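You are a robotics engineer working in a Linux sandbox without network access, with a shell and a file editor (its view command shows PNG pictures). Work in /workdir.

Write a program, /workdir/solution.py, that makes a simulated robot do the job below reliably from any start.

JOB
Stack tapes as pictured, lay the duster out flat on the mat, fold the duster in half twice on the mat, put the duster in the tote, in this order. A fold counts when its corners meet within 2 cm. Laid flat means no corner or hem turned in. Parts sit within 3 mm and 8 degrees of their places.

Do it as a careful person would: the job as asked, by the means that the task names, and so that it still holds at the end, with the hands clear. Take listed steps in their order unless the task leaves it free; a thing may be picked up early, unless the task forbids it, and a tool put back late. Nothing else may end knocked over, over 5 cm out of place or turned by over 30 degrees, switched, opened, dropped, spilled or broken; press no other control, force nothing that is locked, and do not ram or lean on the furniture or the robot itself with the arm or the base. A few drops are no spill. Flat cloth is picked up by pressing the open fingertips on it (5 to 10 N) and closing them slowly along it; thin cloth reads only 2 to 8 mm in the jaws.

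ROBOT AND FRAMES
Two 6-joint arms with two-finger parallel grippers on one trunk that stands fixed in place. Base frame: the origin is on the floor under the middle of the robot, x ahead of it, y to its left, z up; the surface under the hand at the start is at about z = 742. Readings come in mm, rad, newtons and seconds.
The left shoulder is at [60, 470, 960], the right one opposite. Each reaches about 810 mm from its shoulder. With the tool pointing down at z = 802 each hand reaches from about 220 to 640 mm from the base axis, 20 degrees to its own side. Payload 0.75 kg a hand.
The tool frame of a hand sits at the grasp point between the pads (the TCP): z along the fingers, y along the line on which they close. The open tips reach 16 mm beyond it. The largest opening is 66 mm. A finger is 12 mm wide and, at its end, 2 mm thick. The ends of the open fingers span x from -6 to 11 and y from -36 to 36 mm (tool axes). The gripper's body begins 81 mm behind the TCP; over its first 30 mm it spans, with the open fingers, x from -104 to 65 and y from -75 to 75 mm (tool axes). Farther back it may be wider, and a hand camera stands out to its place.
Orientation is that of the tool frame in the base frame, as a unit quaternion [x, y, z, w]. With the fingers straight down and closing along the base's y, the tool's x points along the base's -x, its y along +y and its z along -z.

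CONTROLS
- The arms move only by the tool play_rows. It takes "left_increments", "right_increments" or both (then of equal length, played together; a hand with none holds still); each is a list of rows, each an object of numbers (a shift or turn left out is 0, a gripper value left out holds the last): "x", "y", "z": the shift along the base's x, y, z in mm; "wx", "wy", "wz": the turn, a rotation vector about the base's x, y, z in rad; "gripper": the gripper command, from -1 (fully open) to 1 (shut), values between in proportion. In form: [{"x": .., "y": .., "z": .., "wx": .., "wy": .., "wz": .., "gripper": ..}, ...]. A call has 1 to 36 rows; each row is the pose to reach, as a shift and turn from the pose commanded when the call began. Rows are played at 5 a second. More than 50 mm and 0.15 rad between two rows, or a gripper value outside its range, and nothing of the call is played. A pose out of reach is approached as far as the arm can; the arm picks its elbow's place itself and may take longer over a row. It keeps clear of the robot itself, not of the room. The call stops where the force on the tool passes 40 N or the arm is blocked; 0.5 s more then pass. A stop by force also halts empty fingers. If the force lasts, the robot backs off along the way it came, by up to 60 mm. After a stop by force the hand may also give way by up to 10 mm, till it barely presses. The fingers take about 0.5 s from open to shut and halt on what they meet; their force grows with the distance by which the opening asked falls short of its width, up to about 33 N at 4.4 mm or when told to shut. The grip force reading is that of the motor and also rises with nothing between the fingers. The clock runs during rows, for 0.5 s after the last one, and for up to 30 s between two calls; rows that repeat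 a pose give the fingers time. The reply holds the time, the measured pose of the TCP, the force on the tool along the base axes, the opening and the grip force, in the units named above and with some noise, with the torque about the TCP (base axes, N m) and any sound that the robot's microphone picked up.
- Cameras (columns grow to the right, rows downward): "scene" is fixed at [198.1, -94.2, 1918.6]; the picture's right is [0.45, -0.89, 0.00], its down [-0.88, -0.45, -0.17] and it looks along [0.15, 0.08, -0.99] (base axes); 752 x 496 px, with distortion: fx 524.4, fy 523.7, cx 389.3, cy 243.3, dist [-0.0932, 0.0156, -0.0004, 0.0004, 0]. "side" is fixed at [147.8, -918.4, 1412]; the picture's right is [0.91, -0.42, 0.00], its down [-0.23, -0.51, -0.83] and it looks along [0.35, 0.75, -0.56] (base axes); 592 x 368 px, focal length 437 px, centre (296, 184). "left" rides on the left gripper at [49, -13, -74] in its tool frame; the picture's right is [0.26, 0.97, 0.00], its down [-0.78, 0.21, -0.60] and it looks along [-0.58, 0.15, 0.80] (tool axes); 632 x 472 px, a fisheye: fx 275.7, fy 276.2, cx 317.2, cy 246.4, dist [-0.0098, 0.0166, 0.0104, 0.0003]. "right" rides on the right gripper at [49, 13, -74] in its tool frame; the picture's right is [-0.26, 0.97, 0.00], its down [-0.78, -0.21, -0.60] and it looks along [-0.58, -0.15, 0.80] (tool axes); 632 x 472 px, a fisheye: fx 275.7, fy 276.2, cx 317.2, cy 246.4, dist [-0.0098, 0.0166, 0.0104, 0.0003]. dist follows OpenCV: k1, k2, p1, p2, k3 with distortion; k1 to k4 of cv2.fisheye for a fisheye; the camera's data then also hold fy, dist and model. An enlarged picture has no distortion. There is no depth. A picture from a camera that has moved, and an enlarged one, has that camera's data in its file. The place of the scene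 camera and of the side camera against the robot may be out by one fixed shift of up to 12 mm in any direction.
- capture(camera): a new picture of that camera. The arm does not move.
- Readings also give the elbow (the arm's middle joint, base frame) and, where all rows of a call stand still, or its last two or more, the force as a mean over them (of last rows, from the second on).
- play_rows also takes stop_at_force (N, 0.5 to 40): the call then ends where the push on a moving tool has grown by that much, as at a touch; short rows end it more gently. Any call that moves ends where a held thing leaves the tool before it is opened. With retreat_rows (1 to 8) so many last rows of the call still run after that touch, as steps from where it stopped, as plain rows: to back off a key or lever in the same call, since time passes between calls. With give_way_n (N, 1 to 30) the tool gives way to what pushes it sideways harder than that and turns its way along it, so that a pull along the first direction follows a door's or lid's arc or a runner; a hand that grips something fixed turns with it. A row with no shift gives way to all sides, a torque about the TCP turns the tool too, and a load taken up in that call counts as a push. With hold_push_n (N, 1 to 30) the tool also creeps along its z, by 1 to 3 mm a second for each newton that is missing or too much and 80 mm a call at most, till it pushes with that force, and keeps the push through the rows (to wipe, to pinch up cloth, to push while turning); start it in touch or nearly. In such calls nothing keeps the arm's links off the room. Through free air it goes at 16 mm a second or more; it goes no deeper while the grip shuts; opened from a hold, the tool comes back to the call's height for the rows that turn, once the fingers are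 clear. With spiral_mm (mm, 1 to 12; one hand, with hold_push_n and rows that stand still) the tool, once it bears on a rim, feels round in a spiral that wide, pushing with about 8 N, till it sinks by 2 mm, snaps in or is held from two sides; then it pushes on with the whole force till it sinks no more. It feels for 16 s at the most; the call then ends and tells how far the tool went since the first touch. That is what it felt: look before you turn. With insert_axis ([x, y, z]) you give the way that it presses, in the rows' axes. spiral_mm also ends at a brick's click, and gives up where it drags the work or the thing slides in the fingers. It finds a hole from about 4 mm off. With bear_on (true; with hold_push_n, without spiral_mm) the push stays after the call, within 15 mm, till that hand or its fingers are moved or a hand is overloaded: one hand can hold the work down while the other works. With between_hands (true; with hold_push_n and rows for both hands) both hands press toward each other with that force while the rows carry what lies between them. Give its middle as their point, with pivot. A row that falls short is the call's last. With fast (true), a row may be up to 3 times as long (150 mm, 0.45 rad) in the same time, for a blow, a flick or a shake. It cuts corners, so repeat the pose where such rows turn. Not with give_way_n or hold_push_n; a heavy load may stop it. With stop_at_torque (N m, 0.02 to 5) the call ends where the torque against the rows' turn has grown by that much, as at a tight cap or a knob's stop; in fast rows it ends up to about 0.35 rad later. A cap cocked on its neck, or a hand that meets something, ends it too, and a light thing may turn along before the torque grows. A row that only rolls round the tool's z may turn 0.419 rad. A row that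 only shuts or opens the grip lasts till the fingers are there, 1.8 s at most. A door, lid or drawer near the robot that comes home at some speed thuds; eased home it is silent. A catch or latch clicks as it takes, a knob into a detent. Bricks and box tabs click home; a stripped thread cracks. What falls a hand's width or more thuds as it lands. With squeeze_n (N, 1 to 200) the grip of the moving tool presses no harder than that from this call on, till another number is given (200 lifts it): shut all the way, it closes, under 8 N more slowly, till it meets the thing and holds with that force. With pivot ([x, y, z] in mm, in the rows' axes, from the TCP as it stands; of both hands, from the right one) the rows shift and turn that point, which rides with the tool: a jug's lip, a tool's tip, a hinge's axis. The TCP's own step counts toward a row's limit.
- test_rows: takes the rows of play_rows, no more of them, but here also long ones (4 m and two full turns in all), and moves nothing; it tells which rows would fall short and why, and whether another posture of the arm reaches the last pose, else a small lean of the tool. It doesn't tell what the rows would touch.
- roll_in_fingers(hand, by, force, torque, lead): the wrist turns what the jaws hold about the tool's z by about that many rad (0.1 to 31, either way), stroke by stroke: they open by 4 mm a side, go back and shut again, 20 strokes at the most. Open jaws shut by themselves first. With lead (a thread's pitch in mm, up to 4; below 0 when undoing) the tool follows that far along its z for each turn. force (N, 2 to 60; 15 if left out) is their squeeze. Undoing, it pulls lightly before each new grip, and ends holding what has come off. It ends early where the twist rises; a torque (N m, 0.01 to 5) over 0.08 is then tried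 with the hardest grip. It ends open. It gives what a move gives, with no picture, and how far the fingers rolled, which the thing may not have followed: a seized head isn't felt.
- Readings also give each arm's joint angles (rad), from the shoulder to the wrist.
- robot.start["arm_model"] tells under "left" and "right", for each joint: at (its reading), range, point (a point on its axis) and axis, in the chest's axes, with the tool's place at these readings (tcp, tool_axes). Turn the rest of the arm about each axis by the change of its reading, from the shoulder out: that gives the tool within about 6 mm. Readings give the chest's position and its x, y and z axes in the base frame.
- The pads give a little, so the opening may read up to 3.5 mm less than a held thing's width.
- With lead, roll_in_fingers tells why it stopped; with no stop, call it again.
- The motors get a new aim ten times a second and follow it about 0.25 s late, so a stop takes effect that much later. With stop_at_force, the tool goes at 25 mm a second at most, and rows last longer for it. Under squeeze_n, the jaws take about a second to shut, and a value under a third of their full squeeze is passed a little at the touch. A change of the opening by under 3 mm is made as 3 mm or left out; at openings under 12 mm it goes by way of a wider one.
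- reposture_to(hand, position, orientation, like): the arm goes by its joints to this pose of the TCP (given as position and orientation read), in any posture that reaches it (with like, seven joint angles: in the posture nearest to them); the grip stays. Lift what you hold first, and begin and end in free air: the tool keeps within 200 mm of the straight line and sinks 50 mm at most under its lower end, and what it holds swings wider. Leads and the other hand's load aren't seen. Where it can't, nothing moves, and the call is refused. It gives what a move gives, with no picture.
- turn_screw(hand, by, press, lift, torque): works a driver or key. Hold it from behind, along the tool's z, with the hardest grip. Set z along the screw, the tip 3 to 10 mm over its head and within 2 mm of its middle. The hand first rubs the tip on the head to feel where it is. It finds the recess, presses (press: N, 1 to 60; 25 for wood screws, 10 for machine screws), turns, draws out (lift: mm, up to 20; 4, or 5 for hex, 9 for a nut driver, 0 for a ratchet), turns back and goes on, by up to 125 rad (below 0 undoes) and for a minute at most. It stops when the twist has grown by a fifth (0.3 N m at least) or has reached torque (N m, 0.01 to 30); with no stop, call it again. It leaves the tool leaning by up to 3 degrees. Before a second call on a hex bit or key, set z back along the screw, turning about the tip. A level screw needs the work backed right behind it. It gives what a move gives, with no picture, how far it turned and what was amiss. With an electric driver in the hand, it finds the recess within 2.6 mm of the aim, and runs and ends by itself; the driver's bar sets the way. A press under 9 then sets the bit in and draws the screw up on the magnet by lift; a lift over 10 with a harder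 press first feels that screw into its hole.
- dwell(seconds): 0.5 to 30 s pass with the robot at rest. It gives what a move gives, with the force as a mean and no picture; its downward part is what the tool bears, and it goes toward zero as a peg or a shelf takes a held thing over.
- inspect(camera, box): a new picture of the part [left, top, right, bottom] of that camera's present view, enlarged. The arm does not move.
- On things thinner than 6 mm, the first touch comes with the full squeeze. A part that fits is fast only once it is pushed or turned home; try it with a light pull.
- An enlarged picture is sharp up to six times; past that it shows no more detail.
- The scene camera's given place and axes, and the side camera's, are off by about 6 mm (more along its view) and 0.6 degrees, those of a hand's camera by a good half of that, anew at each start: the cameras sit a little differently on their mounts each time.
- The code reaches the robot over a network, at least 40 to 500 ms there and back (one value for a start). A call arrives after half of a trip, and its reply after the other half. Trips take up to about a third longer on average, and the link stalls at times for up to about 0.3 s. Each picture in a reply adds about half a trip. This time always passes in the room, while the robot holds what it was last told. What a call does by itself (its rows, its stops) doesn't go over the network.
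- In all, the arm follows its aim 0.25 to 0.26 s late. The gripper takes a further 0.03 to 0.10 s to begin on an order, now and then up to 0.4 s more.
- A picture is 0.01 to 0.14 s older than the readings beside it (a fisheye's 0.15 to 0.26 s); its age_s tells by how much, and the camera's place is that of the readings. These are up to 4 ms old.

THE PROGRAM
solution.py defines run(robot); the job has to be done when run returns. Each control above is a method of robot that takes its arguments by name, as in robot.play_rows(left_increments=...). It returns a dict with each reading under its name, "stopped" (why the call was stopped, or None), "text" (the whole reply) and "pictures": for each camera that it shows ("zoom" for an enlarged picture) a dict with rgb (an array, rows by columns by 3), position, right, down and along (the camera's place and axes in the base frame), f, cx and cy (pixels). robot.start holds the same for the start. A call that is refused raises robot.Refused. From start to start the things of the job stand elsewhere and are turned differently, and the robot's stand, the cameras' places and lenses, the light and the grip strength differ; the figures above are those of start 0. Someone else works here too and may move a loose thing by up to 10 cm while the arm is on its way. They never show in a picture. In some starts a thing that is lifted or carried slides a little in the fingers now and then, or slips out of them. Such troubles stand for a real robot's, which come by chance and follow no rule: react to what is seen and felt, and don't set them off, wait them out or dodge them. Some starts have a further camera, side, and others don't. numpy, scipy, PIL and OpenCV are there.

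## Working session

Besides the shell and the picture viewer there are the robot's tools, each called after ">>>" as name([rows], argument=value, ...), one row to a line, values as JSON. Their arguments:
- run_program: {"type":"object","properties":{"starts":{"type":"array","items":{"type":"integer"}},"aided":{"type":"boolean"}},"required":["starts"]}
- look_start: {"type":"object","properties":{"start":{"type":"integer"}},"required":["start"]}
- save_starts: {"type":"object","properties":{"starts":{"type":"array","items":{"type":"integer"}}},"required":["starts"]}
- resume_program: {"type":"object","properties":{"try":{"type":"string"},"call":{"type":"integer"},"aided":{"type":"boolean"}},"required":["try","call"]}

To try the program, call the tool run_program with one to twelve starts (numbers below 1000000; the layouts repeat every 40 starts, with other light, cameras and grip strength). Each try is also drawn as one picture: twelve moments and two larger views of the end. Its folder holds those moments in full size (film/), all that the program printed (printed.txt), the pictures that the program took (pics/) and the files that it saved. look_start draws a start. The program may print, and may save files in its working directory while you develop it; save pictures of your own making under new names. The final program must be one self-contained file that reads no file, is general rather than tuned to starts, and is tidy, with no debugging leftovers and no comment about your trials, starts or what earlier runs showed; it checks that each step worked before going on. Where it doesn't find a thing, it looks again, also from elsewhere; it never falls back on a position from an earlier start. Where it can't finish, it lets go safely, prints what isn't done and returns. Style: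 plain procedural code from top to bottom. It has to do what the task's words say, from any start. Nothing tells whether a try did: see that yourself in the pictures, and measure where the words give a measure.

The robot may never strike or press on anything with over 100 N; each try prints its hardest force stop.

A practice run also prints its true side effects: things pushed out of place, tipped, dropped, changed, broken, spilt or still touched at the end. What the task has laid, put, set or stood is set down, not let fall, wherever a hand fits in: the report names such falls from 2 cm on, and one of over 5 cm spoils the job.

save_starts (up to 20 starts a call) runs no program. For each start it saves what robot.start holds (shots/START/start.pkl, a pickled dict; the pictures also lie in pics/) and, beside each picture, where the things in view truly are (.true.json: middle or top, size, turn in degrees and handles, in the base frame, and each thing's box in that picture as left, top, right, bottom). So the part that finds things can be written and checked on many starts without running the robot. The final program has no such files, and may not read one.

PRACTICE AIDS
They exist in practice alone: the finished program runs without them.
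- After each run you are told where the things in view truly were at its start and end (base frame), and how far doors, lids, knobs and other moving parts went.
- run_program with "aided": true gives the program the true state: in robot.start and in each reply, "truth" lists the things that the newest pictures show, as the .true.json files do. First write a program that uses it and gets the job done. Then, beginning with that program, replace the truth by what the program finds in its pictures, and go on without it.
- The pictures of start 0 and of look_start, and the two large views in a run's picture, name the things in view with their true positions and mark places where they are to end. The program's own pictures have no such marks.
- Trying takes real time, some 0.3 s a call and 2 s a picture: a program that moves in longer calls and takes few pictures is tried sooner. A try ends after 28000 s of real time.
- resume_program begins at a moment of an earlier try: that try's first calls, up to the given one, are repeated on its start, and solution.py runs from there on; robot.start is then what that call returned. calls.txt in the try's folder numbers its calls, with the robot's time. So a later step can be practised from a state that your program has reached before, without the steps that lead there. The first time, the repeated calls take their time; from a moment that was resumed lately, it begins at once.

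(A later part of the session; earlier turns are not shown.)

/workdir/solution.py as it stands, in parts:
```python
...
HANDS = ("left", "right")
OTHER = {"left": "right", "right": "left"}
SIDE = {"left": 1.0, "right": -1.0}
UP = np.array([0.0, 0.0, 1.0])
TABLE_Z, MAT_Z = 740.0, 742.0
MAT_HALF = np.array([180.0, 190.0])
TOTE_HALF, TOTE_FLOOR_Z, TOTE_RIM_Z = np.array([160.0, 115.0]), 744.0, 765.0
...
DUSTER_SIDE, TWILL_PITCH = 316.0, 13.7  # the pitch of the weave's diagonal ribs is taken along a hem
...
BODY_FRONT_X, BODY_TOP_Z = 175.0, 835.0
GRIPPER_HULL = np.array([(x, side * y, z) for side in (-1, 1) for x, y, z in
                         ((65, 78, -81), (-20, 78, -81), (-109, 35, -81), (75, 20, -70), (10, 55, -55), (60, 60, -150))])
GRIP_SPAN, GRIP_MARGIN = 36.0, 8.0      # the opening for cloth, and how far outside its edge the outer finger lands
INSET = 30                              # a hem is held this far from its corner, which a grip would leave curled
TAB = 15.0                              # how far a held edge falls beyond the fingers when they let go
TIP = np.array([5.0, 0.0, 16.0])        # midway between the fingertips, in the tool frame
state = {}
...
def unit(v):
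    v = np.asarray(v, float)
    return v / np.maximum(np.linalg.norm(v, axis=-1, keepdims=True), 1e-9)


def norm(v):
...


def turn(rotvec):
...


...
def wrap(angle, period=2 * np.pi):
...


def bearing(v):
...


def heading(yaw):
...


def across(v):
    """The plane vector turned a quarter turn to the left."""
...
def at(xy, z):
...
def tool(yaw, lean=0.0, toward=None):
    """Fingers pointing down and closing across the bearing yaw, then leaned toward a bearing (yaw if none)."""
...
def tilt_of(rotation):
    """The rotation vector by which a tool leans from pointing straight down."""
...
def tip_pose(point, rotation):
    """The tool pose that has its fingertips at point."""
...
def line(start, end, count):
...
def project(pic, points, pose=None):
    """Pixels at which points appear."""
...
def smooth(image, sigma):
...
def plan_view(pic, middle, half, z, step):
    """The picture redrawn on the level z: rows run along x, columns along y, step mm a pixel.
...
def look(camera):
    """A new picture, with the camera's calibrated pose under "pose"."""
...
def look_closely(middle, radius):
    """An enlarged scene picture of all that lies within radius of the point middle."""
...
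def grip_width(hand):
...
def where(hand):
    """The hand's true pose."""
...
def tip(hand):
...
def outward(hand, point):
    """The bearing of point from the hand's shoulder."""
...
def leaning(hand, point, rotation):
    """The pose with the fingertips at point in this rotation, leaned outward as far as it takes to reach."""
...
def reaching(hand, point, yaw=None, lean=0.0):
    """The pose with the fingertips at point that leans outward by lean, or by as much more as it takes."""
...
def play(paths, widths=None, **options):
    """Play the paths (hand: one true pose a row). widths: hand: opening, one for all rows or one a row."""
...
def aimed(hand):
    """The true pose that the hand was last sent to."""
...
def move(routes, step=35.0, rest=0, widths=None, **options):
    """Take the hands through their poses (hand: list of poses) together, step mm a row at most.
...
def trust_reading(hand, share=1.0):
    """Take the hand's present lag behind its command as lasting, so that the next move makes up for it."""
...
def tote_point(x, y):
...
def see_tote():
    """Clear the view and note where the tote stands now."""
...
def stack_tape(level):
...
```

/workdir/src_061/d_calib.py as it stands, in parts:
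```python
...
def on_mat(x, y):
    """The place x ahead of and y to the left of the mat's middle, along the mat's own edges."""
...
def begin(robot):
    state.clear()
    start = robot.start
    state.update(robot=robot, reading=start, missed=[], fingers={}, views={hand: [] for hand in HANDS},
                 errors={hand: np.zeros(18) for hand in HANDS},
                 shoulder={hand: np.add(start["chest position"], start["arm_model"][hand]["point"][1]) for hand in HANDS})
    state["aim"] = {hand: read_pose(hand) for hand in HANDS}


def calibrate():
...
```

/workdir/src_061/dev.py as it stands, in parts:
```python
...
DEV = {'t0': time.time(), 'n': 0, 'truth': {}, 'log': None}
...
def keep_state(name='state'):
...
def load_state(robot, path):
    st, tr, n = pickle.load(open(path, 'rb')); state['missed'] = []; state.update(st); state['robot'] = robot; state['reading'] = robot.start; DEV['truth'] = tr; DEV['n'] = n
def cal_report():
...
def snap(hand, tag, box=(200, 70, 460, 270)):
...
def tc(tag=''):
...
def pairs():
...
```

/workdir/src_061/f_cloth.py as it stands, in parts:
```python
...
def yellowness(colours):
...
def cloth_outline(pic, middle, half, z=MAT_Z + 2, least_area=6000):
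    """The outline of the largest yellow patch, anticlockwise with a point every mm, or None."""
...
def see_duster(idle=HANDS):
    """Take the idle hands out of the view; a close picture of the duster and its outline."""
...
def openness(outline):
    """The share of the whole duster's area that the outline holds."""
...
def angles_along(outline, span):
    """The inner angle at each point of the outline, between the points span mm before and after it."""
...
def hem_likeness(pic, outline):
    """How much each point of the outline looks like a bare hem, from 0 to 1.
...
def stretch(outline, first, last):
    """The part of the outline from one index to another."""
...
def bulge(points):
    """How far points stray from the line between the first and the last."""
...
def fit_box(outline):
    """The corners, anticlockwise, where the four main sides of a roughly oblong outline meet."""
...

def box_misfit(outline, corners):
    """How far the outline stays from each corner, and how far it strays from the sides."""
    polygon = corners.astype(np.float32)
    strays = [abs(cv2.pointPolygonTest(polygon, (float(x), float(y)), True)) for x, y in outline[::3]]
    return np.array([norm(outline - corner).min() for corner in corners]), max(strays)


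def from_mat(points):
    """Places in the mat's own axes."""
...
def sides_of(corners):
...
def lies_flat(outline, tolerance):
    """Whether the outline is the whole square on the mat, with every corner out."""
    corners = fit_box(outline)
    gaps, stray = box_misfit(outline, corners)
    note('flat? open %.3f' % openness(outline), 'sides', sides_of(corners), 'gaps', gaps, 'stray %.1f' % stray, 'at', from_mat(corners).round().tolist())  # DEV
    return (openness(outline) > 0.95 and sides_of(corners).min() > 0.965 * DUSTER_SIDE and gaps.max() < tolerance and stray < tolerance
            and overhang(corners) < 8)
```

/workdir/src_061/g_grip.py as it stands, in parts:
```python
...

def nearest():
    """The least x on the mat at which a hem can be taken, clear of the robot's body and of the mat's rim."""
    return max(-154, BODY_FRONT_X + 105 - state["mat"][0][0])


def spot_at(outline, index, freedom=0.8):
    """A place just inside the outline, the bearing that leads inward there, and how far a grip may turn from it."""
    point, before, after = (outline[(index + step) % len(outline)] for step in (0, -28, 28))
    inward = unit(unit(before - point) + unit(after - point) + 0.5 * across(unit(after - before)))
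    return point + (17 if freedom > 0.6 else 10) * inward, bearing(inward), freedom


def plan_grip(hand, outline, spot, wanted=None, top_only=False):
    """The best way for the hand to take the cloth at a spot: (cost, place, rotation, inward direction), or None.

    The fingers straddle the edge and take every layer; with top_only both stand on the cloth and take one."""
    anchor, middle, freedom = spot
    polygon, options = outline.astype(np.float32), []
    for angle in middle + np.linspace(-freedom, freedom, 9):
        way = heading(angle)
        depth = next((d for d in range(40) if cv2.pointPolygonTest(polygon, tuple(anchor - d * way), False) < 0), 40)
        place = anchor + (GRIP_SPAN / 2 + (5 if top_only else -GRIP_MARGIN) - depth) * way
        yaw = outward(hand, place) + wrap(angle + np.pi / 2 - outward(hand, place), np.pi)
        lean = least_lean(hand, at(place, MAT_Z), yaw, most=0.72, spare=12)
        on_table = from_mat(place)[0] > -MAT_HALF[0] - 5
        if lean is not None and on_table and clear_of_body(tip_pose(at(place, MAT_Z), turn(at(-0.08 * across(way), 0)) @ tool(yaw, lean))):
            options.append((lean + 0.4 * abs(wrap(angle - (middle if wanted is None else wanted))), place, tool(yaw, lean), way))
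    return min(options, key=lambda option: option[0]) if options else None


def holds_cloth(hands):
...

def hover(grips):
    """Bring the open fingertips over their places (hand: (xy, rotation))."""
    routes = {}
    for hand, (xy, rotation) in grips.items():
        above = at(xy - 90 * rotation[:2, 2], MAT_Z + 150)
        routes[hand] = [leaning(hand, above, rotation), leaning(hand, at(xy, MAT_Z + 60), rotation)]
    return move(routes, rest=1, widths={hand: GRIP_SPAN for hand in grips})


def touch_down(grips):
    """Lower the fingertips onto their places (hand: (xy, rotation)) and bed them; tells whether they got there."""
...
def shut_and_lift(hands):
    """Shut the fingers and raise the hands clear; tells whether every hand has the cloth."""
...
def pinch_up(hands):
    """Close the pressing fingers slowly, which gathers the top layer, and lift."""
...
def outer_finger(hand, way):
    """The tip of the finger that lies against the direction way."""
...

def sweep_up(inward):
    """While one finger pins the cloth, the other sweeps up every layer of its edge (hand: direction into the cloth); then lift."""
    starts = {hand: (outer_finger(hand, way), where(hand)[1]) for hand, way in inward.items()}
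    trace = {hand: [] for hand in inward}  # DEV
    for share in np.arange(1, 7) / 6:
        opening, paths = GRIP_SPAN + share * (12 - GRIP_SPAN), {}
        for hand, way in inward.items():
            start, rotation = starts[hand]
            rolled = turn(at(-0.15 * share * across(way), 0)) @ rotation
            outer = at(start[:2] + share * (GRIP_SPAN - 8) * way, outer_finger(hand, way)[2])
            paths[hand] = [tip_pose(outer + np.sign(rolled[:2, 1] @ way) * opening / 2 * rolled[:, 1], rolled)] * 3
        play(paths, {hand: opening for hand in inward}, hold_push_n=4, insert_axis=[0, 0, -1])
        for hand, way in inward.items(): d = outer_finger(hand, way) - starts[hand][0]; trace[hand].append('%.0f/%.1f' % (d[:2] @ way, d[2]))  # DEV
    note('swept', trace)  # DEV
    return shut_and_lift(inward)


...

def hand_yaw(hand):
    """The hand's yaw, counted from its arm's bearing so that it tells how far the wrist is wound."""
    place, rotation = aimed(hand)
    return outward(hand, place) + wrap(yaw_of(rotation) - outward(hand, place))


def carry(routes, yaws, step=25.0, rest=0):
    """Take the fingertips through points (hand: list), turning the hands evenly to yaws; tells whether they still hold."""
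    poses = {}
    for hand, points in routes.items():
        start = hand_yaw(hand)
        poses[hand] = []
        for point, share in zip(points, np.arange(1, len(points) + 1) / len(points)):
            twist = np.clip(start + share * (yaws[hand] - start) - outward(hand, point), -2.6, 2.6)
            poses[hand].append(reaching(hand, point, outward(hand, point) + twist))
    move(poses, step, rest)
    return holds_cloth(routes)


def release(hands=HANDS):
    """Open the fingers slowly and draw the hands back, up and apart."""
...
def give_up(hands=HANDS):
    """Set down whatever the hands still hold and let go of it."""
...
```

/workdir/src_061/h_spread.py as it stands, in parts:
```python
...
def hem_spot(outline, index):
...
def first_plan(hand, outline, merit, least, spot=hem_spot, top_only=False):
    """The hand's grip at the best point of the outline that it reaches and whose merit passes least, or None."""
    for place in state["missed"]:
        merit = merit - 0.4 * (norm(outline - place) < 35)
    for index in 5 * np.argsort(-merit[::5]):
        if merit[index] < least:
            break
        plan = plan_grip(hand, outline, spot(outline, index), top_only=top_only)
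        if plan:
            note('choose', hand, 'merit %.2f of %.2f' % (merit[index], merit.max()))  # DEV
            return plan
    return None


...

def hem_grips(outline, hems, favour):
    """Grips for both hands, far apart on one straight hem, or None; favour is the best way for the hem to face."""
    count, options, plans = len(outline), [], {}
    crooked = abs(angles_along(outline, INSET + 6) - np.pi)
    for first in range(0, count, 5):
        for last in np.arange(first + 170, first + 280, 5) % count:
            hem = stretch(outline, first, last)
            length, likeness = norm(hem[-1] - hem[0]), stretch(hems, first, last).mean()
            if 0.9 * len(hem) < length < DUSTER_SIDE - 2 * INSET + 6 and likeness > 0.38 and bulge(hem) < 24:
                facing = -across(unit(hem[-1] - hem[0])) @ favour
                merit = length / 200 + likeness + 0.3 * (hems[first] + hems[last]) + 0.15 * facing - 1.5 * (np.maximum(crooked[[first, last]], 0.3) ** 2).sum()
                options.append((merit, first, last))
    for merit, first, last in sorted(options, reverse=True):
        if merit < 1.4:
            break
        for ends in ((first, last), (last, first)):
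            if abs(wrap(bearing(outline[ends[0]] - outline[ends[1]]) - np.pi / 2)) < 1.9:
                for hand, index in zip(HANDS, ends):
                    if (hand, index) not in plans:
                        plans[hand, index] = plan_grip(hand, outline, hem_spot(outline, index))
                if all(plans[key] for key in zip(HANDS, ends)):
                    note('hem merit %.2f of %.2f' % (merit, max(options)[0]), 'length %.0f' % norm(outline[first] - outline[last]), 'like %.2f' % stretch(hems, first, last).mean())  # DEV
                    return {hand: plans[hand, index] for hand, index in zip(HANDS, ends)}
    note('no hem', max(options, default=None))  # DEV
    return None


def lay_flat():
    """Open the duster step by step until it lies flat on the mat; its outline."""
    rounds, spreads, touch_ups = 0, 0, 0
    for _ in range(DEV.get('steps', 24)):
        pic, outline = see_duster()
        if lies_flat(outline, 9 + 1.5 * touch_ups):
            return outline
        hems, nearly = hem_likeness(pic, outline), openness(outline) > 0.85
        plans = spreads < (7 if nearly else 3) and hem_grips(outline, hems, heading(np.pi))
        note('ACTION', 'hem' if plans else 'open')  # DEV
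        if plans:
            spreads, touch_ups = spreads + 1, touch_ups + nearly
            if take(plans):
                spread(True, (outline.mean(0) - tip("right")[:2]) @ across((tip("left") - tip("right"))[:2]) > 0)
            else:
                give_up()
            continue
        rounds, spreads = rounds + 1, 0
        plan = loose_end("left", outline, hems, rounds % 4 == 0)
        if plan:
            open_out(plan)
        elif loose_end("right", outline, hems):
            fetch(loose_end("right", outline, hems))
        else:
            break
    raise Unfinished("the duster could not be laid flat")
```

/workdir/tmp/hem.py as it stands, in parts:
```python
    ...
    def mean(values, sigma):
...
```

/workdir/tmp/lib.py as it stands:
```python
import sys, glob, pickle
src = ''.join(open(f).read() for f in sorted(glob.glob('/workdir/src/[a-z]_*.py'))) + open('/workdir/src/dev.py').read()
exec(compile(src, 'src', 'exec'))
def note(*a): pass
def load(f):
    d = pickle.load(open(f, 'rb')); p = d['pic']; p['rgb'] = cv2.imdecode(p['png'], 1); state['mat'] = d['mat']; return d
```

View /workdir/tmp/m.png

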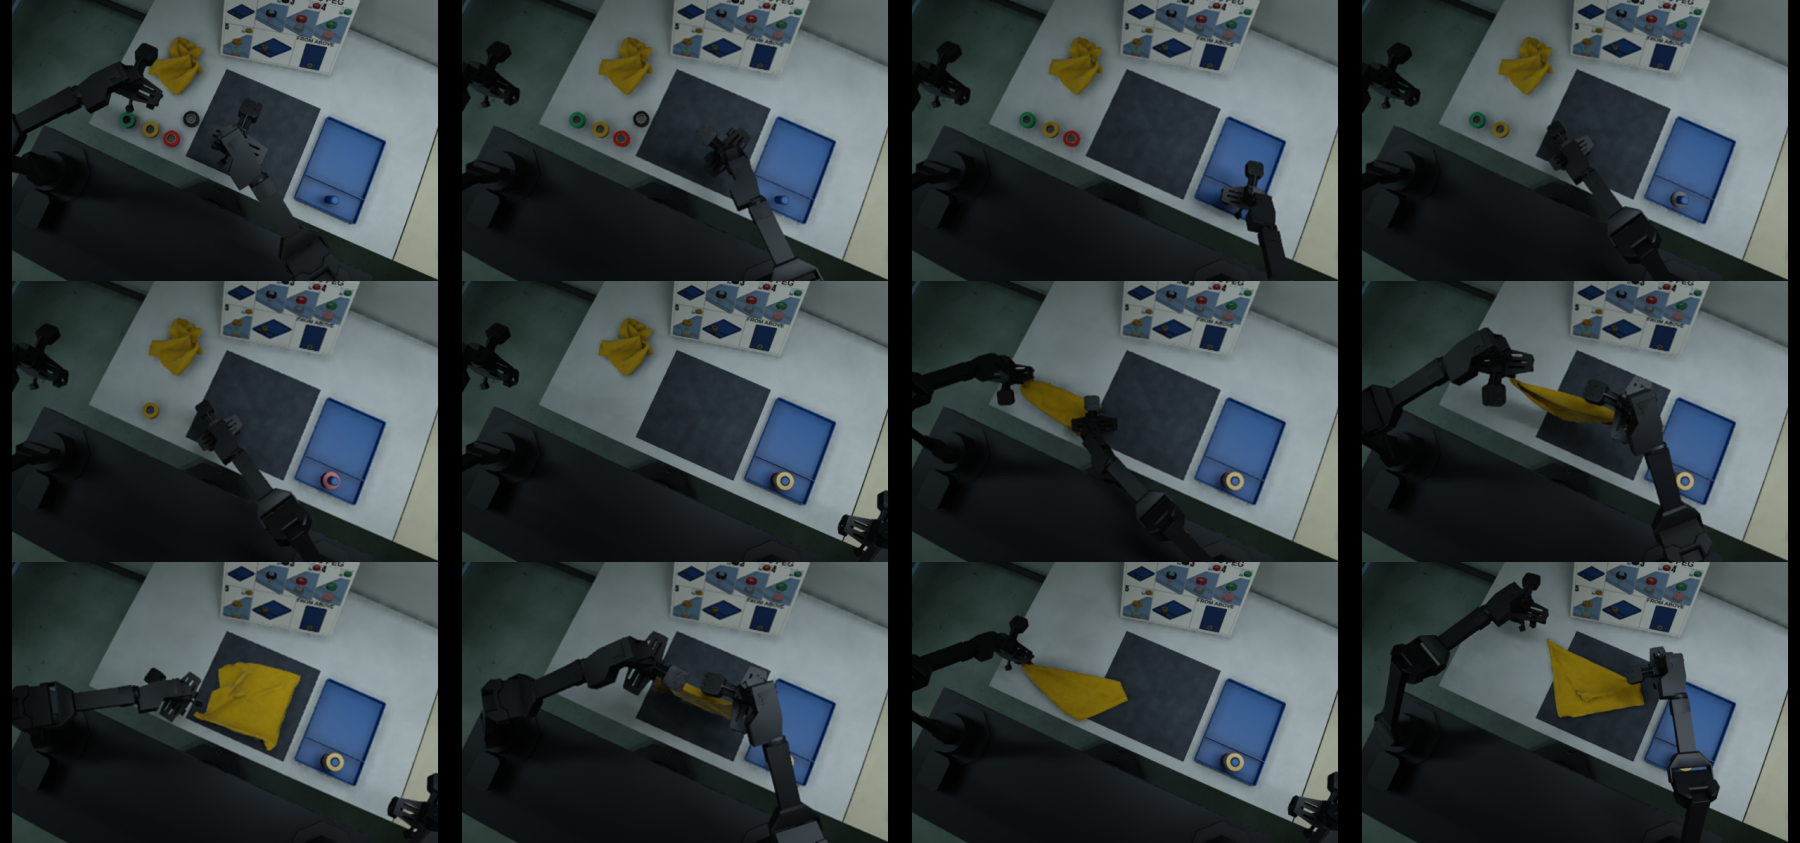

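```bash
cd /workdir && python3 - <<'E'
import re
def sub(f, a, b, n=1):
    s = open(f).read(); assert s.count(a) >= 1, (f, a); open(f, 'w').write(s.replace(a, b) if n == 0 else s.replace(a, b, n))
G, H, F, I = 'src/g_grip.py', 'src/h_spread.py', 'src/f_cloth.py', 'src/i_fold.py'
sub(G, "    inward = unit(unit(before - point) + unit(after - point) + 0.5 * across(unit(after - before)))\n",
       "    inward = across(unit(unit(after - point) + unit(point - before)))\n")
sub(G, '''def nearest():''', '''def parting_lean(span):
    """How far two hands lean toward each other so that their bodies keep apart with the fingertips span apart."""
    return np.interp(span, (120, 240), (0.55, 0))


def keep_apart(left, right):
    """Whether the grippers at these poses leave a gap between them."""
    axis = at(unit((left[0] - right[0])[:2]), 0)
    return ((left[0] + GRIPPER_HULL @ left[1].T) @ axis).min() > ((right[0] + GRIPPER_HULL @ right[1].T) @ axis).max() + 8


def nearest():''')
sub(G, '''def plan_grip(hand, outline, spot, wanted=None, top_only=False):
    """The best way for the hand to take the cloth at a spot: (cost, place, rotation, inward direction), or None.

    The fingers straddle the edge and take every layer; with top_only both stand on the cloth and take one."""''',
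'''def plan_grip(hand, outline, spot, inside=GRIP_SPAN / 2 - GRIP_MARGIN, least=0.0):
    """The best way for the hand to take the cloth at a spot: (cost, place, rotation, inward direction), or None.

    The place lies inside mm within the edge, and the hand leans by least or more."""''')
sub(G, "place = anchor + (GRIP_SPAN / 2 + (5 if top_only else -GRIP_MARGIN) - depth) * way", "place = anchor + (inside - depth) * way")
sub(G, "        on_table = from_mat", "        lean = lean if lean is None else max(lean, least)\n        on_table = from_mat")
sub(G, "abs(wrap(angle - (middle if wanted is None else wanted)))", "abs(angle - middle)")
sub(G, "def hover(grips):\n    \"\"\"Bring the open fingertips over", "def hover(grips, opening):\n    \"\"\"Bring the fingertips over")
sub(G, "widths={hand: GRIP_SPAN for hand in grips})", "widths={hand: opening for hand in grips})")
s = open(G).read()
a, b = s.index('def sweep_up('), s.index('def hand_yaw(')
s = s[:a] + '''def scissor(ways, steps):
    """Press with each hand's finger that lies against its direction, through steps (that finger's travel, opening, roll)."""
    starts = {hand: (outer_finger(hand, way), where(hand)[1]) for hand, way in ways.items()}
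    trace = {hand: [] for hand in ways}  # DEV
    for travel, opening, roll in steps:
        paths = {}
        for hand, way in ways.items():
            start, rotation = starts[hand]
            rolled = turn(at(-roll * across(way), 0)) @ rotation
            finger = at(start[:2] + travel * way, outer_finger(hand, way)[2])
            paths[hand] = [tip_pose(finger + np.sign(rolled[:2, 1] @ way) * opening / 2 * rolled[:, 1], rolled)] * 3
        play(paths, {hand: opening for hand in ways}, hold_push_n=4, insert_axis=[0, 0, -1])
        for hand, way in ways.items(): d = outer_finger(hand, way) - starts[hand][0]; trace[hand].append('%.0f/%.1f' % (d[:2] @ way, d[2]))  # DEV
    note('swept', trace)  # DEV


def sweep_up(inward, span):
    """While one finger pins the cloth, the other sweeps up every layer of its edge (hand: direction into the cloth); then lift."""
    scissor(inward, line((0, span, 0), (span - 8, 12, DEV.get('roll', 0.15)), 6))
    return shut_and_lift(inward)


def take(plans, sweep=None):
    """Carry out planned grips (hand: plan), by a pinch or by a sweep that wide; tells whether every hand has the cloth."""
    grips = {hand: plan[1:3] for hand, plan in plans.items()}
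    note('take', {h: (from_mat(p[1]).round().tolist(), round(float(np.degrees(bearing(p[3])))), round(float(norm(tilt_of(p[2]))), 2)) for h, p in plans.items()}, sweep)  # DEV
    held = (hover(grips, sweep or GRIP_SPAN) and touch_down(grips)
            and (sweep_up({hand: plan[3] for hand, plan in plans.items()}, sweep) if sweep else pinch_up(plans)))
    state["missed"] = [] if held else state["missed"] + [plan[1] for plan in plans.values()]
    return held


def shifted(hand, by, height):
    """The hand's pose with the fingertips moved by a plane vector and set to a height over the mat."""
    place, rotation = aimed(hand)
    return tip_pose(at((place + rotation @ TIP)[:2] + by, MAT_Z + height), rotation)


def slide(goals):
    """Draw the top layer along under the pressing fingertips until they are at goals (hand: xy)."""
    for _ in range(4):
        rest = {hand: goal - tip(hand)[:2] for hand, goal in goals.items()}
        longest = max(map(norm, rest.values()))
        if longest < 2:
            break
        shares = np.minimum(np.arange(1, longest / 6 + 2) * 6 / longest, 1)
        if not play({hand: [shifted(hand, share * rest[hand], tip(hand)[2] - MAT_Z) for share in shares] for hand in goals},
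                    hold_push_n=DEV.get('push', 3), insert_axis=[0, 0, -1]):
            break


def pat(grips, draws, goals):
    """Flatten the cloth at places (hand: (xy, rotation)) with shut fingers, then draw these spots to goals.

    The fingertips come down aslant and go on by draws (hand: plane vector), so that a curled edge trails behind them."""
    for height, lead in ((50, 7), (24, 7), (13, 7), (2, 0)):
        over = {hand: (xy - lead * unit(draws[hand]), rotation) for hand, (xy, rotation) in grips.items()}
        if not (hover(over, 0) if height == 50 else move({hand: [tip_pose(at(xy, MAT_Z + height), rotation)] for hand, (xy, rotation) in over.items()}, 8)):
            return
        for hand in grips:
            trust_reading(hand, height > 20)
    play({hand: [aimed(hand)] * 3 for hand in grips}, hold_push_n=DEV.get('push', 3), insert_axis=[0, 0, -1])
    landed = {hand: tip(hand)[:2] - grips[hand][0] for hand in grips}
    z0 = {hand: round(tip(hand)[2] - MAT_Z, 1) for hand in grips}  # DEV
    slide({hand: grips[hand][0] + landed[hand] + draws[hand] for hand in grips})
    z1 = {hand: round(tip(hand)[2] - MAT_Z, 1) for hand in grips}  # DEV
    for hand in grips: snap(hand, 'pat', (190, 110, 450, 310)) if DEV.get('patpics') else 0  # DEV
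    slide({hand: goals[hand] + landed[hand] for hand in grips})
    for hand in grips: note('patted', hand, 'landed', landed[hand], 'miss', tip(hand)[:2] - goals[hand] - landed[hand], 'z', z0[hand], z1[hand], round(tip(hand)[2] - MAT_Z, 1))  # DEV
    move({hand: [shifted(hand, 0, 50)] for hand in grips}, 15)


''' + s[b:]
s = s.replace('''            poses[hand].append(reaching(hand, point, outward(hand, point) + twist))
''', '''            gap = (routes.get(OTHER[hand], points)[index] - point)[:2]
            rotation = tool(outward(hand, point) + twist, parting_lean(norm(gap)) * (len(routes) > 1), bearing(gap))
            poses[hand].append(leaning(hand, point, rotation))
''').replace('''        for point, share in zip(points, np.arange(1, len(points) + 1) / len(points)):
            twist = np.clip(start + share * (yaws[hand] - start)''', '''        for index, point in enumerate(points):
            twist = np.clip(start + (index + 1) / len(points) * (yaws[hand] - start)''')
open(G, 'w').write(s)

sub(H, "plan_grip(hand, outline, spot(outline, index), top_only=top_only)", "plan_grip(hand, outline, spot(outline, index), GRIP_SPAN / 2 + (5 if top_only else -GRIP_MARGIN))")
s = open(H).read()
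a = s.index('def hem_grips(')
s = s[:a] + '''def hem_grips(outline, hems):
    """Grips for both hands, far apart on one straight hem, or None."""
    count, options, plans = len(outline), [], {}
    flaws = 1.5 * np.maximum(abs(angles_along(outline, INSET + 6) - np.pi), 0.3) ** 2 - 0.3 * hems
    for place in state["missed"]:
        flaws += 0.25 * (norm(outline - place) < 16)
    for first in range(0, count, 5):
        for last in np.arange(first + 170, first + 280, 5) % count:
            hem = stretch(outline, first, last)
            length, likeness = norm(hem[-1] - hem[0]), stretch(hems, first, last).mean()
            if 0.9 * len(hem) < length < DUSTER_SIDE - 2 * INSET + 6 and likeness > 0.38 and bulge(hem) < 24:
                facing = across(unit(hem[-1] - hem[0]))[0]
                options.append((length / 200 + likeness + 0.15 * facing - flaws[first] - flaws[last], first, last))
    for merit, first, last in sorted(options, reverse=True):
        if merit < 1.4:
            break
        lean = round(parting_lean(norm(outline[first] - outline[last])), 1)
        for ends in ((first, last), (last, first)):
            if abs(wrap(bearing(outline[ends[0]] - outline[ends[1]]) - np.pi / 2)) < 1.9:
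                for hand, index in zip(HANDS, ends):
                    if (hand, index, lean) not in plans:
                        plans[hand, index, lean] = plan_grip(hand, outline, hem_spot(outline, index), least=lean)
                pair = [plans[hand, index, lean] for hand, index in zip(HANDS, ends)]
                if all(pair) and keep_apart(*(tip_pose(at(plan[1], MAT_Z), plan[2]) for plan in pair)):
                    note('hem merit %.2f of %.2f' % (merit, max(options)[0]), 'length %.0f' % norm(outline[first] - outline[last]), 'like %.2f' % stretch(hems, first, last).mean())  # DEV
                    return dict(zip(HANDS, pair))
    note('no hem', max(options, default=None))  # DEV
    return None


def smooth_dent(outline, patted):
    """Pat out the deepest dent of the outline that is not among the places patted twice; tells whether there was one."""
    depths = depths_in(outline, fit_box(outline))
    tried = sum((norm(outline - place) < 22 for place in patted), np.zeros(len(outline)))
    index = np.argmax(depths * (tried < 2))
    inside, draw, DEV['push'] = DEV['rng'].choice([10, 17]), DEV['rng'].choice([3, 12, 24]), int(DEV['rng'].choice([3, 6]))  # DEV
    plans = {hand: plan_grip(hand, outline, spot_at(outline, index, 0.3), inside) for hand in HANDS}
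    plans = sorted(((plan, hand) for hand, plan in plans.items() if plan), key=lambda option: option[0][0])
    if depths[index] < 5.5 or not plans:
        return False
    (_, place, rotation, way), hand = plans[0]
    patted.append(outline[index])
    note('PAT', hand, outline[index].round().tolist(), 'depth %.1f' % depths[index], 'inside', inside, 'draw', draw, 'push', DEV['push'], 'lean %.2f' % norm(tilt_of(rotation)))  # DEV
    pat({hand: (place, rotation)}, {hand: draw * way}, {hand: place - 5 * way})
    DEV['push'] = 3  # DEV
    return True


def lay_flat():
    """Open the duster step by step until it lies flat on the mat; its outline."""
    rounds, spreads, touch_ups, patted = 0, 0, 0, []
    for _ in range(DEV.get('steps', 40)):
        pic, outline = see_duster()
        if lies_flat(outline, 30) and len(patted) < 7 and smooth_dent(outline, patted):
            continue
        if lies_flat(outline, 12 + 3 * touch_ups):
            return outline
        hems, nearly, patted = hem_likeness(pic, outline), openness(outline) > 0.85, []
        plans = spreads < (5 if nearly else 3) and hem_grips(outline, hems)
''' + s[s.index("        note('ACTION'"):]
open(H, 'w').write(s)

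s = open(F).read()
s = s.replace('''def box_misfit(outline, corners):
    """How far the outline stays from each corner, and how far it strays from the sides."""
    polygon = corners.astype(np.float32)
    strays = [abs(cv2.pointPolygonTest(polygon, (float(x), float(y)), True)) for x, y in outline[::3]]
    return np.array([norm(outline - corner).min() for corner in corners]), max(strays)
''', '''def depths_in(outline, corners):
    """How deep each point of the outline lies within the polygon with these corners."""
    return np.array([cv2.pointPolygonTest(corners.astype(np.float32), (float(x), float(y)), True) for x, y in outline])


def box_misfit(outline, corners):
    """How far the outline stays from each corner, and how far it strays from the sides."""
    return np.array([norm(outline - corner).min() for corner in corners]), abs(depths_in(outline, corners)).max()
''')
s = s.replace("openness(outline) > 0.95 and sides_of(corners).min() > 0.965 * DUSTER_SIDE", "openness(outline) > 0.98 - tolerance / 600 and sides_of(corners).min() > DUSTER_SIDE - 4 - 0.6 * tolerance\n           ")
s = s.replace("            and gaps.max() < tolerance and stray < tolerance\n            and overhang", "            and max(*gaps, stray) < tolerance and overhang")
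s = s.rstrip() + '''


def weave_at(pic, corner, axes, reach, z):
    """The cloth's fine speckle round a corner, a pixel a mm along two axes from -reach to 50 + reach."""
    steps = np.arange(-reach, 50 + reach, 0.5)
    places = corner + steps[:, None, None] * axes[0] + steps[None, :, None] * axes[1]
    pixels = project(pic, np.insert(places.reshape(-1, 2), 2, z, axis=1)).reshape(places.shape).astype(np.float32)
    colours = cv2.remap(pic["rgb"].astype(np.float32), pixels, None, cv2.INTER_LINEAR)
    shade = smooth(np.log(colours[..., :2].sum(2) + 5), 1.0)[::2, ::2]
    cloth = cv2.erode((yellowness(colours)[::2, ::2] > 0.3).astype(np.float32), np.ones((5, 5), np.uint8))
    return np.clip(shade - smooth(shade * cloth, 2.2) / np.maximum(smooth(cloth, 2.2), 1e-3), -0.03, 0.03) * cloth


def inward_axes(corners, index):
    """The directions of the two sides that leave a box's corner, at right angles."""
    first = unit(unit(corners[(index + 1) % 4] - corners[index]) - across(unit(corners[index - 1] - corners[index])))
    return np.array([first, across(first)])


def note_weave(outline):
    """Note the speckle at the flat duster's corners, by which they are known when they lie on other layers."""
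    corners = fit_box(outline)
    weaves = [weave_at(look_closely(at(corners[i] + 25 * inward_axes(corners, i).sum(0), MAT_Z), 65), corners[i], inward_axes(corners, i), 0, MAT_Z + 2)
              for i in np.argsort(from_mat(corners)[:, 0])]
    state["weave"] = dict(near=weaves[:2], far=weaves[2:])


def top_corner(outline, towards, hem, z):
    """Where the top layer has a corner of the flat duster's near or far hem, at the outline's corner that lies towards a bearing; or None."""
    corners, reach = fit_box(outline), 36
    index = np.argmax(corners @ heading(towards))
    corner, axes = corners[index], inward_axes(corners, index)
    pic = look_closely(at(corner + 25 * axes.sum(0), MAT_Z), 75)
    best = (0.0,)
    for angle in np.radians(np.arange(-15, 16, 3)):
        turned = axes @ np.array([heading(angle), across(heading(angle))])
        view = weave_at(pic, corner, turned, reach, z)
        for weave in state["weave"][hem] + [weave.T for weave in state["weave"][hem]]:
            score = cv2.matchTemplate(view[10:, 10:], np.ascontiguousarray(weave[10:, 10:]), cv2.TM_CCORR_NORMED)
            if score.max() > best[0]:
                best = score.max(), corner + (np.array(np.unravel_index(score.argmax(), score.shape)) - reach) @ turned
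                r, c = np.unravel_index(score.argmax(), score.shape); fine = cv2.matchTemplate(view[r:r + 28, c:c + 28], np.ascontiguousarray(weave[4:24, 4:24]), cv2.TM_CCORR_NORMED).max()  # DEV
    keep_pic('p_top', pic, corner=corner, axes=axes, weave=state['weave'], hem=hem); note('top corner', hem, 'score %.2f fine %.2f' % (best[0], fine), from_mat(best[1]), 'box', from_mat(corner))  # DEV
    return best[1] if best[0] > 0.33 else None
'''
open(F, 'w').write(s + '\n\n')
E
cat > src/i_fold.py <<'E'
# ---------------------------------------------------------------- folding

def corner_in(pic, guess, out, side, z=MAT_Z + 3):
    """Where a picture shows the corner expected at guess, with edges facing out and side, and how much its tip is cut off; or None."""
    outline = cloth_outline(pic, guess - 15 * (out + side), 70, z, 1000)
    if outline is None:
        return None
    local = (outline - guess) @ np.array([out, side]).T
    inside = local[local.sum(1).argmax()] - local
    edges = [local[(abs(inside[:, 1 - i] - 14) < 7) & (inside[:, i] < 25), i] for i in (0, 1)]
    if min(map(len, edges)) == 0:
        return None
    around = local[norm(inside) < 50]
    return guess + edges[0].max() * out + edges[1].max() * side, (around.max(0).sum() - around.sum(1).max()) / np.sqrt(2)


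def hem_yaw(ends):
    """The bearing across a hem with these ends (hand: place), the left hand's end being on the left."""
    return bearing(ends["left"] - ends["right"]) - np.pi / 2


def see_corners(guesses, sense, tolerance):
    """Each hand looks at its corner of a hem that faces along its yaw (sense 1) or against it; the corners, or None."""
    way, corners = heading(hem_yaw(guesses)), {}
    for hand in HANDS:
        pic = look(hand)
        found = corner_in(pic, guesses[hand], sense * way, SIDE[hand] * across(way))
        if tolerance > 30: keep_pic('p_' + hand, pic, guess=guesses[hand], way=way)  # DEV
        note('corner', hand, found and ((found[0] - guesses[hand]) @ np.array([way, across(way)]).T, from_mat(found[0]), round(float(found[1]), 1)))  # DEV
        if found is None or norm(found[0] - guesses[hand]) > tolerance:
            return None
        corners[hand], state["cut"][hand] = found
    return corners


def hem_rotation(hand, yaw):
    """The hand's rotation on a hem: closing across it, and leaning along it so that the wrists keep apart."""
    return tool(yaw - SIDE[hand] * np.pi / 2, state["hem"]["lean"][hand])


def hem_points(corners, ahead):
    """Where the hands hold a hem with these corners, moved ahead along its yaw."""
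    way = heading(hem_yaw(corners))
    return {hand: corners[hand] + ahead * way - SIDE[hand] * state["hem"]["inset"][hand] * across(way) for hand in HANDS}


def hem_at(middle, yaw):
    """The corners of the held hem when it has this middle and yaw."""
    return {hand: middle + SIDE[hand] * state["hem"]["length"] / 2 * across(heading(yaw)) for hand in HANDS}


def held_hem():
    """The middle of the held hem and the bearing across it."""
    tips, insets = {hand: tip(hand)[:2] for hand in HANDS}, state["hem"]["inset"]
    yaw = hem_yaw(tips)
    return (tips["left"] + tips["right"] + (insets["left"] - insets["right"]) * across(heading(yaw))) / 2, yaw


def carry_hem(stops, step=18.0, rest=0):
    """Take the held hem through stops (corners, ahead, height); tells whether both hands still have it."""
    move({hand: [leaning(hand, at(hem_points(corners, ahead)[hand], MAT_Z + height), hem_rotation(hand, hem_yaw(corners)))
                 for corners, ahead, height in stops] for hand in HANDS}, step, rest)
    return holds_cloth(HANDS)


def take_hem(corners, insets, leans, sweep=None):
    """Pick up the hem between these corners (hand: xy) with both hands, by a pinch or by a sweep that wide; tells whether they have it."""
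    state["hem"] = dict(inset=insets, lean=leans, length=norm(corners["left"] - corners["right"]) - 4)
    span = sweep or GRIP_SPAN

    def grips():
        return {hand: (xy, hem_rotation(hand, hem_yaw(corners))) for hand, xy in hem_points(corners, span / 2 - GRIP_MARGIN).items()}

    corners = hover(grips(), span) and see_corners(corners, -1, 18)
    if not corners or not touch_down(grips()):
        return False
    corners = see_corners(corners, -1, 9) or corners
    way = heading(hem_yaw(corners))
    state["hem"]["inset"] = {hand: SIDE[hand] * (corners[hand] - tip(hand)[:2]) @ across(way) for hand in HANDS}
    state["hem"]["depth"] = (tip("left")[:2] - corners["left"]) @ way + span / 2
    note('hold', round(float(state['hem']['depth']), 1), {h: round(float(state['hem']['inset'][h]), 1) for h in HANDS})  # DEV
    return sweep_up({hand: way for hand in HANDS}, sweep) if sweep else pinch_up(HANDS)


def see_target(guesses, sense, tab):
    """Hold the hem back from the one with corners near guesses, on which it is to lie, and look at these corners."""
    held = carry_hem([(guesses, -(tab + 75) * sense, 78)], rest=2)
    keep_state('mid'); tc('mid')  # DEV
    return held and see_corners(guesses, sense, 70)


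def lay_on(corners, sense, tab, left_share):
    """Bring the held hem down, tab short of the one with these corners, along its yaw (sense 1) or against it.

    left_share is the weight of the left corner against the right one in lining the hems up."""
    yaw = hem_yaw(corners)
    middle = corners["right"] + left_share * (corners["left"] - corners["right"])
    corners = hem_at(middle + (0.5 - left_share) * state["hem"]["length"] * across(heading(yaw)), yaw)
    for distance, height in ((tab + 28, 42), (tab + 11, 25), (tab, 15)):
        for hand in HANDS:
            trust_reading(hand)
        carry_hem([(corners, -distance * sense, height)], 12, 1)
    for hand in HANDS: note('low', hand, from_mat(tip(hand)), (tip(hand) - at(hem_points(corners, -tab * sense)[hand], MAT_Z + 15)) @ turn(hem_yaw(corners) * UP), grip_width(hand))  # DEV
    keep_state('low')  # DEV
    return holds_cloth(HANDS)


def near_end(outline):
    """The two corners (hand: xy) of the outline's side that faces the robot."""
    corners = fit_box(outline)
    right, left = sorted(corners[np.argsort(from_mat(corners)[:, 0])[:2]], key=lambda corner: corner[1])
    return dict(left=left, right=right)


def fold_once(outline):
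    """Hang the flat duster up by its near hem, turn it and lay it down doubled over, the crease toward the tote.

    Returns the corners of the lower half."""
    if not take_hem(near_end(outline), dict(left=INSET + 2, right=INSET + 2), dict(left=0.0, right=0.0)):
        return give_up()
    free, half, yaw = DUSTER_SIDE - 22, DUSTER_SIDE / 2, state["mat"][1] - np.pi / 2
    goal = on_mat(nearest() + half - 20, min(MAT_HALF[1] - 45, 130 - state["mat"][0][1]))
    run_up = np.clip(235 - goal[1], 40, 100)
    guesses = hem_at(goal, yaw)
    for _ in range(3):
        start, start_yaw = held_hem()
        rise = [(hem_at(start + share ** 2 * (goal - start), start_yaw + share ** 2 * (yaw - start_yaw)), -run_up * share ** 2,
                 (free + 22) * min(1, 0.15 + 1.15 * share)) for share in np.linspace(0.15, 1, 7)]
        if not carry_hem(rise, 30, 5):
            return give_up()
        for hand in HANDS:
            trust_reading(hand, 0.5)
        carry_hem([(guesses, 12 - run_up, free + 8), (guesses, 60, free - 28), (guesses, 95, free - 45), (guesses, half + 5, free - half)])
        for hand in HANDS:
            trust_reading(hand, 0.5)
        corners = see_target(guesses, -1, TAB)
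        if corners and max(state["cut"].values()) < 14 and norm(corners["left"] - corners["right"]) > DUSTER_SIDE - 24:
            break
        note('RELAND')  # DEV
    if not corners or not lay_on(corners, -1, TAB, 0.5):
        return give_up()
    release()
    return corners


def line_up(below, bearings, hem, z):
    """Draw the top layer's corners onto those below (hand: xy); the outline, and how far each stays off or None."""
    for attempt in range(3):
        outline = see_duster()[1]
        tops = {hand: top_corner(outline, bearings[hand], hem, z) for hand in below}
        if any(top is None for top in tops.values()):
            return outline, None
        misses = {hand: tops[hand] - below[hand] for hand in below}
        note('MISSES', misses); pairs() if len(below) > 1 else 0  # DEV
        if attempt == 2 or max(map(norm, misses.values())) < 6 and attempt:
            return outline, misses
        inward = {hand: -heading(bearings[hand]) for hand in below}
        grips = {hand: (tops[hand] + 22 * inward[hand], leaning(hand, at(tops[hand], MAT_Z), state["rotations"][hand])[1]) for hand in below}
        pat(grips, {hand: 4 * inward[hand] for hand in below}, {hand: below[hand] + 22 * inward[hand] for hand in below})


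def layer_left_behind(way):
    """Whether the left hand's camera shows cloth on the mat behind the edge that it holds, which is moving along way."""
    pic = look("left")
    colours, _ = plan_view(pic, tip("left")[:2] - 50 * way, 12, MAT_Z + 2, 1.0)
    keep_pic('p_behind', pic, tip=tip('left'), way=way); note('behind %.2f' % (yellowness(colours) > 0.3).mean())  # DEV
    return (yellowness(colours) > 0.3).mean() > 0.3


def fold_again(outline):
    """Draw the oblong nearer by its near end, then turn that end over onto the other; the open corner below."""
    if not take_hem(near_end(outline), dict(left=INSET - 2, right=8), dict(left=0.48, right=0.56), DEV.get('sweep', 46)):
        return give_up()
    keep_state('held'); tc('held')  # DEV
    start, yaw = held_hem()
    carry_hem([(hem_at(start, yaw), 45, 50)], rest=1)  # DEV
    layer_left_behind(heading(yaw))  # DEV
    far = start + (max(on_mat(-10, 0)[0], BODY_FRONT_X + 280) - start[0]) / np.cos(yaw) * heading(yaw)
    guesses = hem_at(far, yaw)
    if not carry_hem([(guesses, ((start - far) @ heading(yaw) - 190) / 2, 115), (guesses, -190, 170)], rest=1):
        return give_up()
    for hand in HANDS:
        trust_reading(hand, 0.5)
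    carry_hem([(guesses, -165, 145)])
    tab = state["hem"]["depth"] + 16
    corners = see_target(guesses, 1, tab - 12)
    if not corners or not lay_on(corners, 1, tab, 1.0):
        return give_up()
    way = heading(held_hem()[1])
    play({hand: [aimed(hand)] * 3 for hand in HANDS}, {hand: [14, 20, 24] for hand in HANDS})
    move({hand: [shifted(hand, 0, 60)] for hand in HANDS}, 15)
    tc('released'); snap('left', 'a')  # DEV
    aside = dict(left=14 * across(way), right=0 * way)
    move({hand: [shifted(hand, aside[hand] - back * way, height) for back, height in ((45, 60), (45, 17), (14, 15))] for hand in HANDS},
         12, 1, {hand: 0 for hand in HANDS})
    play({hand: [aimed(hand)] * 5 for hand in HANDS}, hold_push_n=4, insert_axis=[0, 0, -1])
    scissor({hand: way for hand in HANDS}, line((0, 0, 0.04), (0, 64, 0.04), 5))
    move({hand: [shifted(hand, 0, 60)] for hand in HANDS}, 15)
    tc('ironed'); snap('left', 'b')  # DEV
    release()
    return corners["left"]


def is_folded(outline, length):
    """Whether the outline is a neat oblong of this length and half the duster's width."""
    corners = fit_box(outline)
    gaps, stray = box_misfit(outline, corners)
    excess = np.sort(sides_of(corners)) - np.repeat([DUSTER_SIDE / 2, length], 2)
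    note('folded? open %.3f' % openness(outline), 'sides', sides_of(corners), 'gaps', gaps, 'stray %.1f' % stray, 'at', from_mat(corners).round().tolist())  # DEV
    return -20 < excess.min() and excess.max() < 20 and stray < 20


# ---------------------------------------------------------------- into the tote

def put_in_tote(outline):
    """Sweep up the folded duster's closed edge and draw it low over the rim into the tote."""
    corners, span = fit_box(outline), DEV.get('tote_span', 60)
    near, far = sorted(corners[np.argsort(from_mat(corners)[:, 1])[:2]], key=lambda corner: corner[0])
    way = across(unit(far - near))
    plan = plan_grip("right", outline, ((near + far) / 2 + 10 * way, bearing(way), 0.15), span / 2 - GRIP_MARGIN)
    if not plan or not take({"right": plan}, span):
        return give_up(["right"])
    keep_state('held'); tc('held'); snap('right', 'tote', (150, 60, 480, 320))  # DEV
    yaws = {"right": hand_yaw("right") + wrap(state["tote"][1] + np.pi / 2 - bearing(way))}
    route = [at(plan[1] - 50 * way, MAT_Z + 75), at(tote_point(45, TOTE_HALF[1] + 70), MAT_Z + 100), at(tote_point(45, 60), MAT_Z + 100)]
    if not carry({"right": route}, yaws, 20, 1):
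        return give_up(["right"])
    tc('rim')  # DEV
    for stops in (((14, 75), (-13, 50), (-33, 28)), ((-45, 12),)):
        trust_reading("right")
        carry({"right": [at(tote_point(45, y), TOTE_FLOOR_Z + height) for y, height in stops]}, yaws, 12, 1)
    held = holds_cloth(["right"])
    release(["right"])
    return held


def take_from_tote(outline):
    """Lift the duster out of the tote and put it back on the mat."""
    place = tote_point(45, 0)
    inside = outline[(abs((outline - place) @ np.array([heading(state["tote"][1]), across(heading(state["tote"][1]))]).T) < 110).all(1)]
    if len(inside) > 100:
        place = inside.mean(0)
        if take({"right": (0, place, reaching("right", at(place, MAT_Z - 12))[1], heading(0))}):
            goal = at(on_mat(nearest() + 70, 0), MAT_Z + 12)
            carry({"right": [tip("right") + 260 * UP, goal + 270 * UP, goal]}, {"right": outward("right", goal)})
        give_up(["right"])


E
sed -i 's/missed=\[\], fingers={}/missed=[], cut={}, fingers={}/' src/d_calib.py
sed -i "s/state\['missed'\] = \[\];/state['missed'] = []; state['cut'] = {};/" src/dev.py
cat > full.py <<'E'
@guarded
def run(robot):
    DEV['rng'] = rng = np.random.default_rng(int(abs(robot.start['left_position'][0]) * 10)); DEV['patpics'] = False
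    begin(robot); calibrate(); cal_report()
    for level in range(4): stack_tape(level)
    DEV['steps'] = 26
    while time.time() - DEV['t0'] < 1900:
        o = lay_flat(); note_weave(o); tc('FLAT')
        below = fold_once(o)
        if not below: continue
        yaw = hem_yaw(below); state['rotations'] = {h: hem_rotation(h, yaw) for h in HANDS}
        o, misses = line_up(below, {h: yaw + SIDE[h] * 0.75 * np.pi for h in HANDS}, 'near', MAT_Z + 5)
        ok = is_folded(o, DUSTER_SIDE); note('F1 ok', ok); tc('F1'); pairs()
        if not ok: continue
        DEV['sweep'], DEV['roll'] = int(rng.choice([44, 52])), float(rng.choice([0.08, 0.15])); note('SWEEP', DEV['sweep'], DEV['roll'])
        below = fold_again(o)
        if below is False: continue
        state['rotations'] = {'left': tool(-np.pi / 2)}
        o, misses = line_up({'left': below}, {'left': state['mat'][1] + np.pi / 4}, 'far', MAT_Z + 9)
        ok = is_folded(o, DUSTER_SIDE / 2); note('F2 ok', ok); tc('F2')
        if not ok: continue
        see_tote(); note('tote', put_in_tote(o)); o = see_duster()[1]; is_folded(o, DUSTER_SIDE / 2); top_corner(o, np.pi / 4, 'far', MAT_Z + 11); tc('END')
        if time.time() - DEV['t0'] < 1900: take_from_tote(o)
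E
cp full.py exp.py; ./mk.sh; python3 chk.py 1; sed -n '/^def lies_flat/,/^$/p' solution.py
cat > tmp/t.py <<'E'
exec(open('/workdir/tmp/lib.py').read())
def keep_pic(*a, **k): pass
def note(*a): print(*a)
for st, ns in ((4, (284, 317, 374)), (5, (323, 357, 415)), (10, (305, 338, 394)), (1, (259, 292, 349))):
    d = load('/workdir/runs/061_start%d/%d_cloth.pkl' % (st, ns[0])); look_closely = lambda *a: d['pic']
    note_weave(d['outline'])
    d = load('/workdir/runs/061_start%d/%d_cloth.pkl' % (st, ns[1])); print(st, from_mat(d['corners']).round().tolist())
    for b in (0.25, 0.75): top_corner(d['outline'], b * np.pi, 'near', 747)
    d = load('/workdir/runs/061_start%d/%d_cloth.pkl' % (st, ns[2])); print(st, from_mat(d['corners']).round().tolist())
    top_corner(d['outline'], np.pi / 4, 'far', 751)
E
python3 tmp/t.py
```

```text
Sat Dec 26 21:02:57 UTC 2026
unused local in Spy {'__init__', '__getattr__'}
unused local in run {'misses'}
unused {'TABLE_Z', 'short_end', 'zoom_corners', 'named_corners', 'load_state', 'log_pinch', 'variant', 'probe', 'os', 'sys'}
def lies_flat(outline, tolerance):
    """Whether the outline is the whole square on the mat, with every corner out."""
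    corners = fit_box(outline)
    gaps, stray = box_misfit(outline, corners)
    note('flat? open %.3f' % openness(outline), 'sides', sides_of(corners), 'gaps', gaps, 'stray %.1f' % stray, 'at', from_mat(corners).round().tolist())  # DEV
    return (openness(outline) > 0.98 - tolerance / 600 and sides_of(corners).min() > DUSTER_SIDE - 4 - 0.6 * tolerance
            and max(*gaps, stray) < tolerance and overhang(corners) < 8)

4 [[-154.0, 173.0], [-157.0, 172.0], [145.0, 156.0], [148.0, 152.0]]
top corner near score 0.39 fine 0.25 [154.  170.2] box [151.9 150.3]
top corner near score 0.61 fine 0.37 [-161.6  176.7] box [-161.6  175.7]
4 [[27.0, 147.0], [37.0, 145.0], [16.0, 157.0], [14.0, 151.0]]
top corner far score 0.45 fine 0.29 [ 23.2 147.1] box [ 34.6 156. ]
5 [[-132.0, 188.0], [154.0, 142.0], [178.0, 132.0], [-127.0, 192.0]]
top corner near score 0.23 fine 0.40 [176.8 105.7] box [175.6 140.7]
top corner near score 0.54 fine 0.26 [-134.4  187.2] box [-131.1  194.8]
5 [[49.0, 158.0], [15.0, 179.0], [50.0, 153.0], [-114.0, 38.0]]
top corner far score 0.19 fine 0.16 [ 45.6 179.7] box [ 54.6 174.6]
10 [[-152.0, 154.0], [-155.0, 161.0], [150.0, 145.0], [130.0, 154.0]]
top corner near score 0.24 fine 0.19 [144.2 162.9] box [153.4 157.2]
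top corner near score 0.40 fine 0.49 [-154.7  165.9] box [-158.1  160.1]
10 [[35.0, 159.0], [-116.0, 10.0], [34.0, 143.0], [18.0, 165.0]]
top corner far score 0.21 fine 0.11 [ 10.4 189.1] box [ 36.8 168.4]
1 [[-164.0, 167.0], [-160.0, 167.0], [134.0, 163.0], [109.0, 130.0]]
top corner near score 0.37 fine 0.25 [136.7 171.3] box [143.8 170.8]
top corner near score 0.38 fine 0.47 [-170.4  168. ] box [-171.4  173. ]
1 [[-79.0, 40.0], [49.0, 171.0], [16.0, 169.0], [30.0, 152.0]]
top corner far score 0.19 fine 0.07 [ 76.5 150.9] box [ 52.1 168.4]
```

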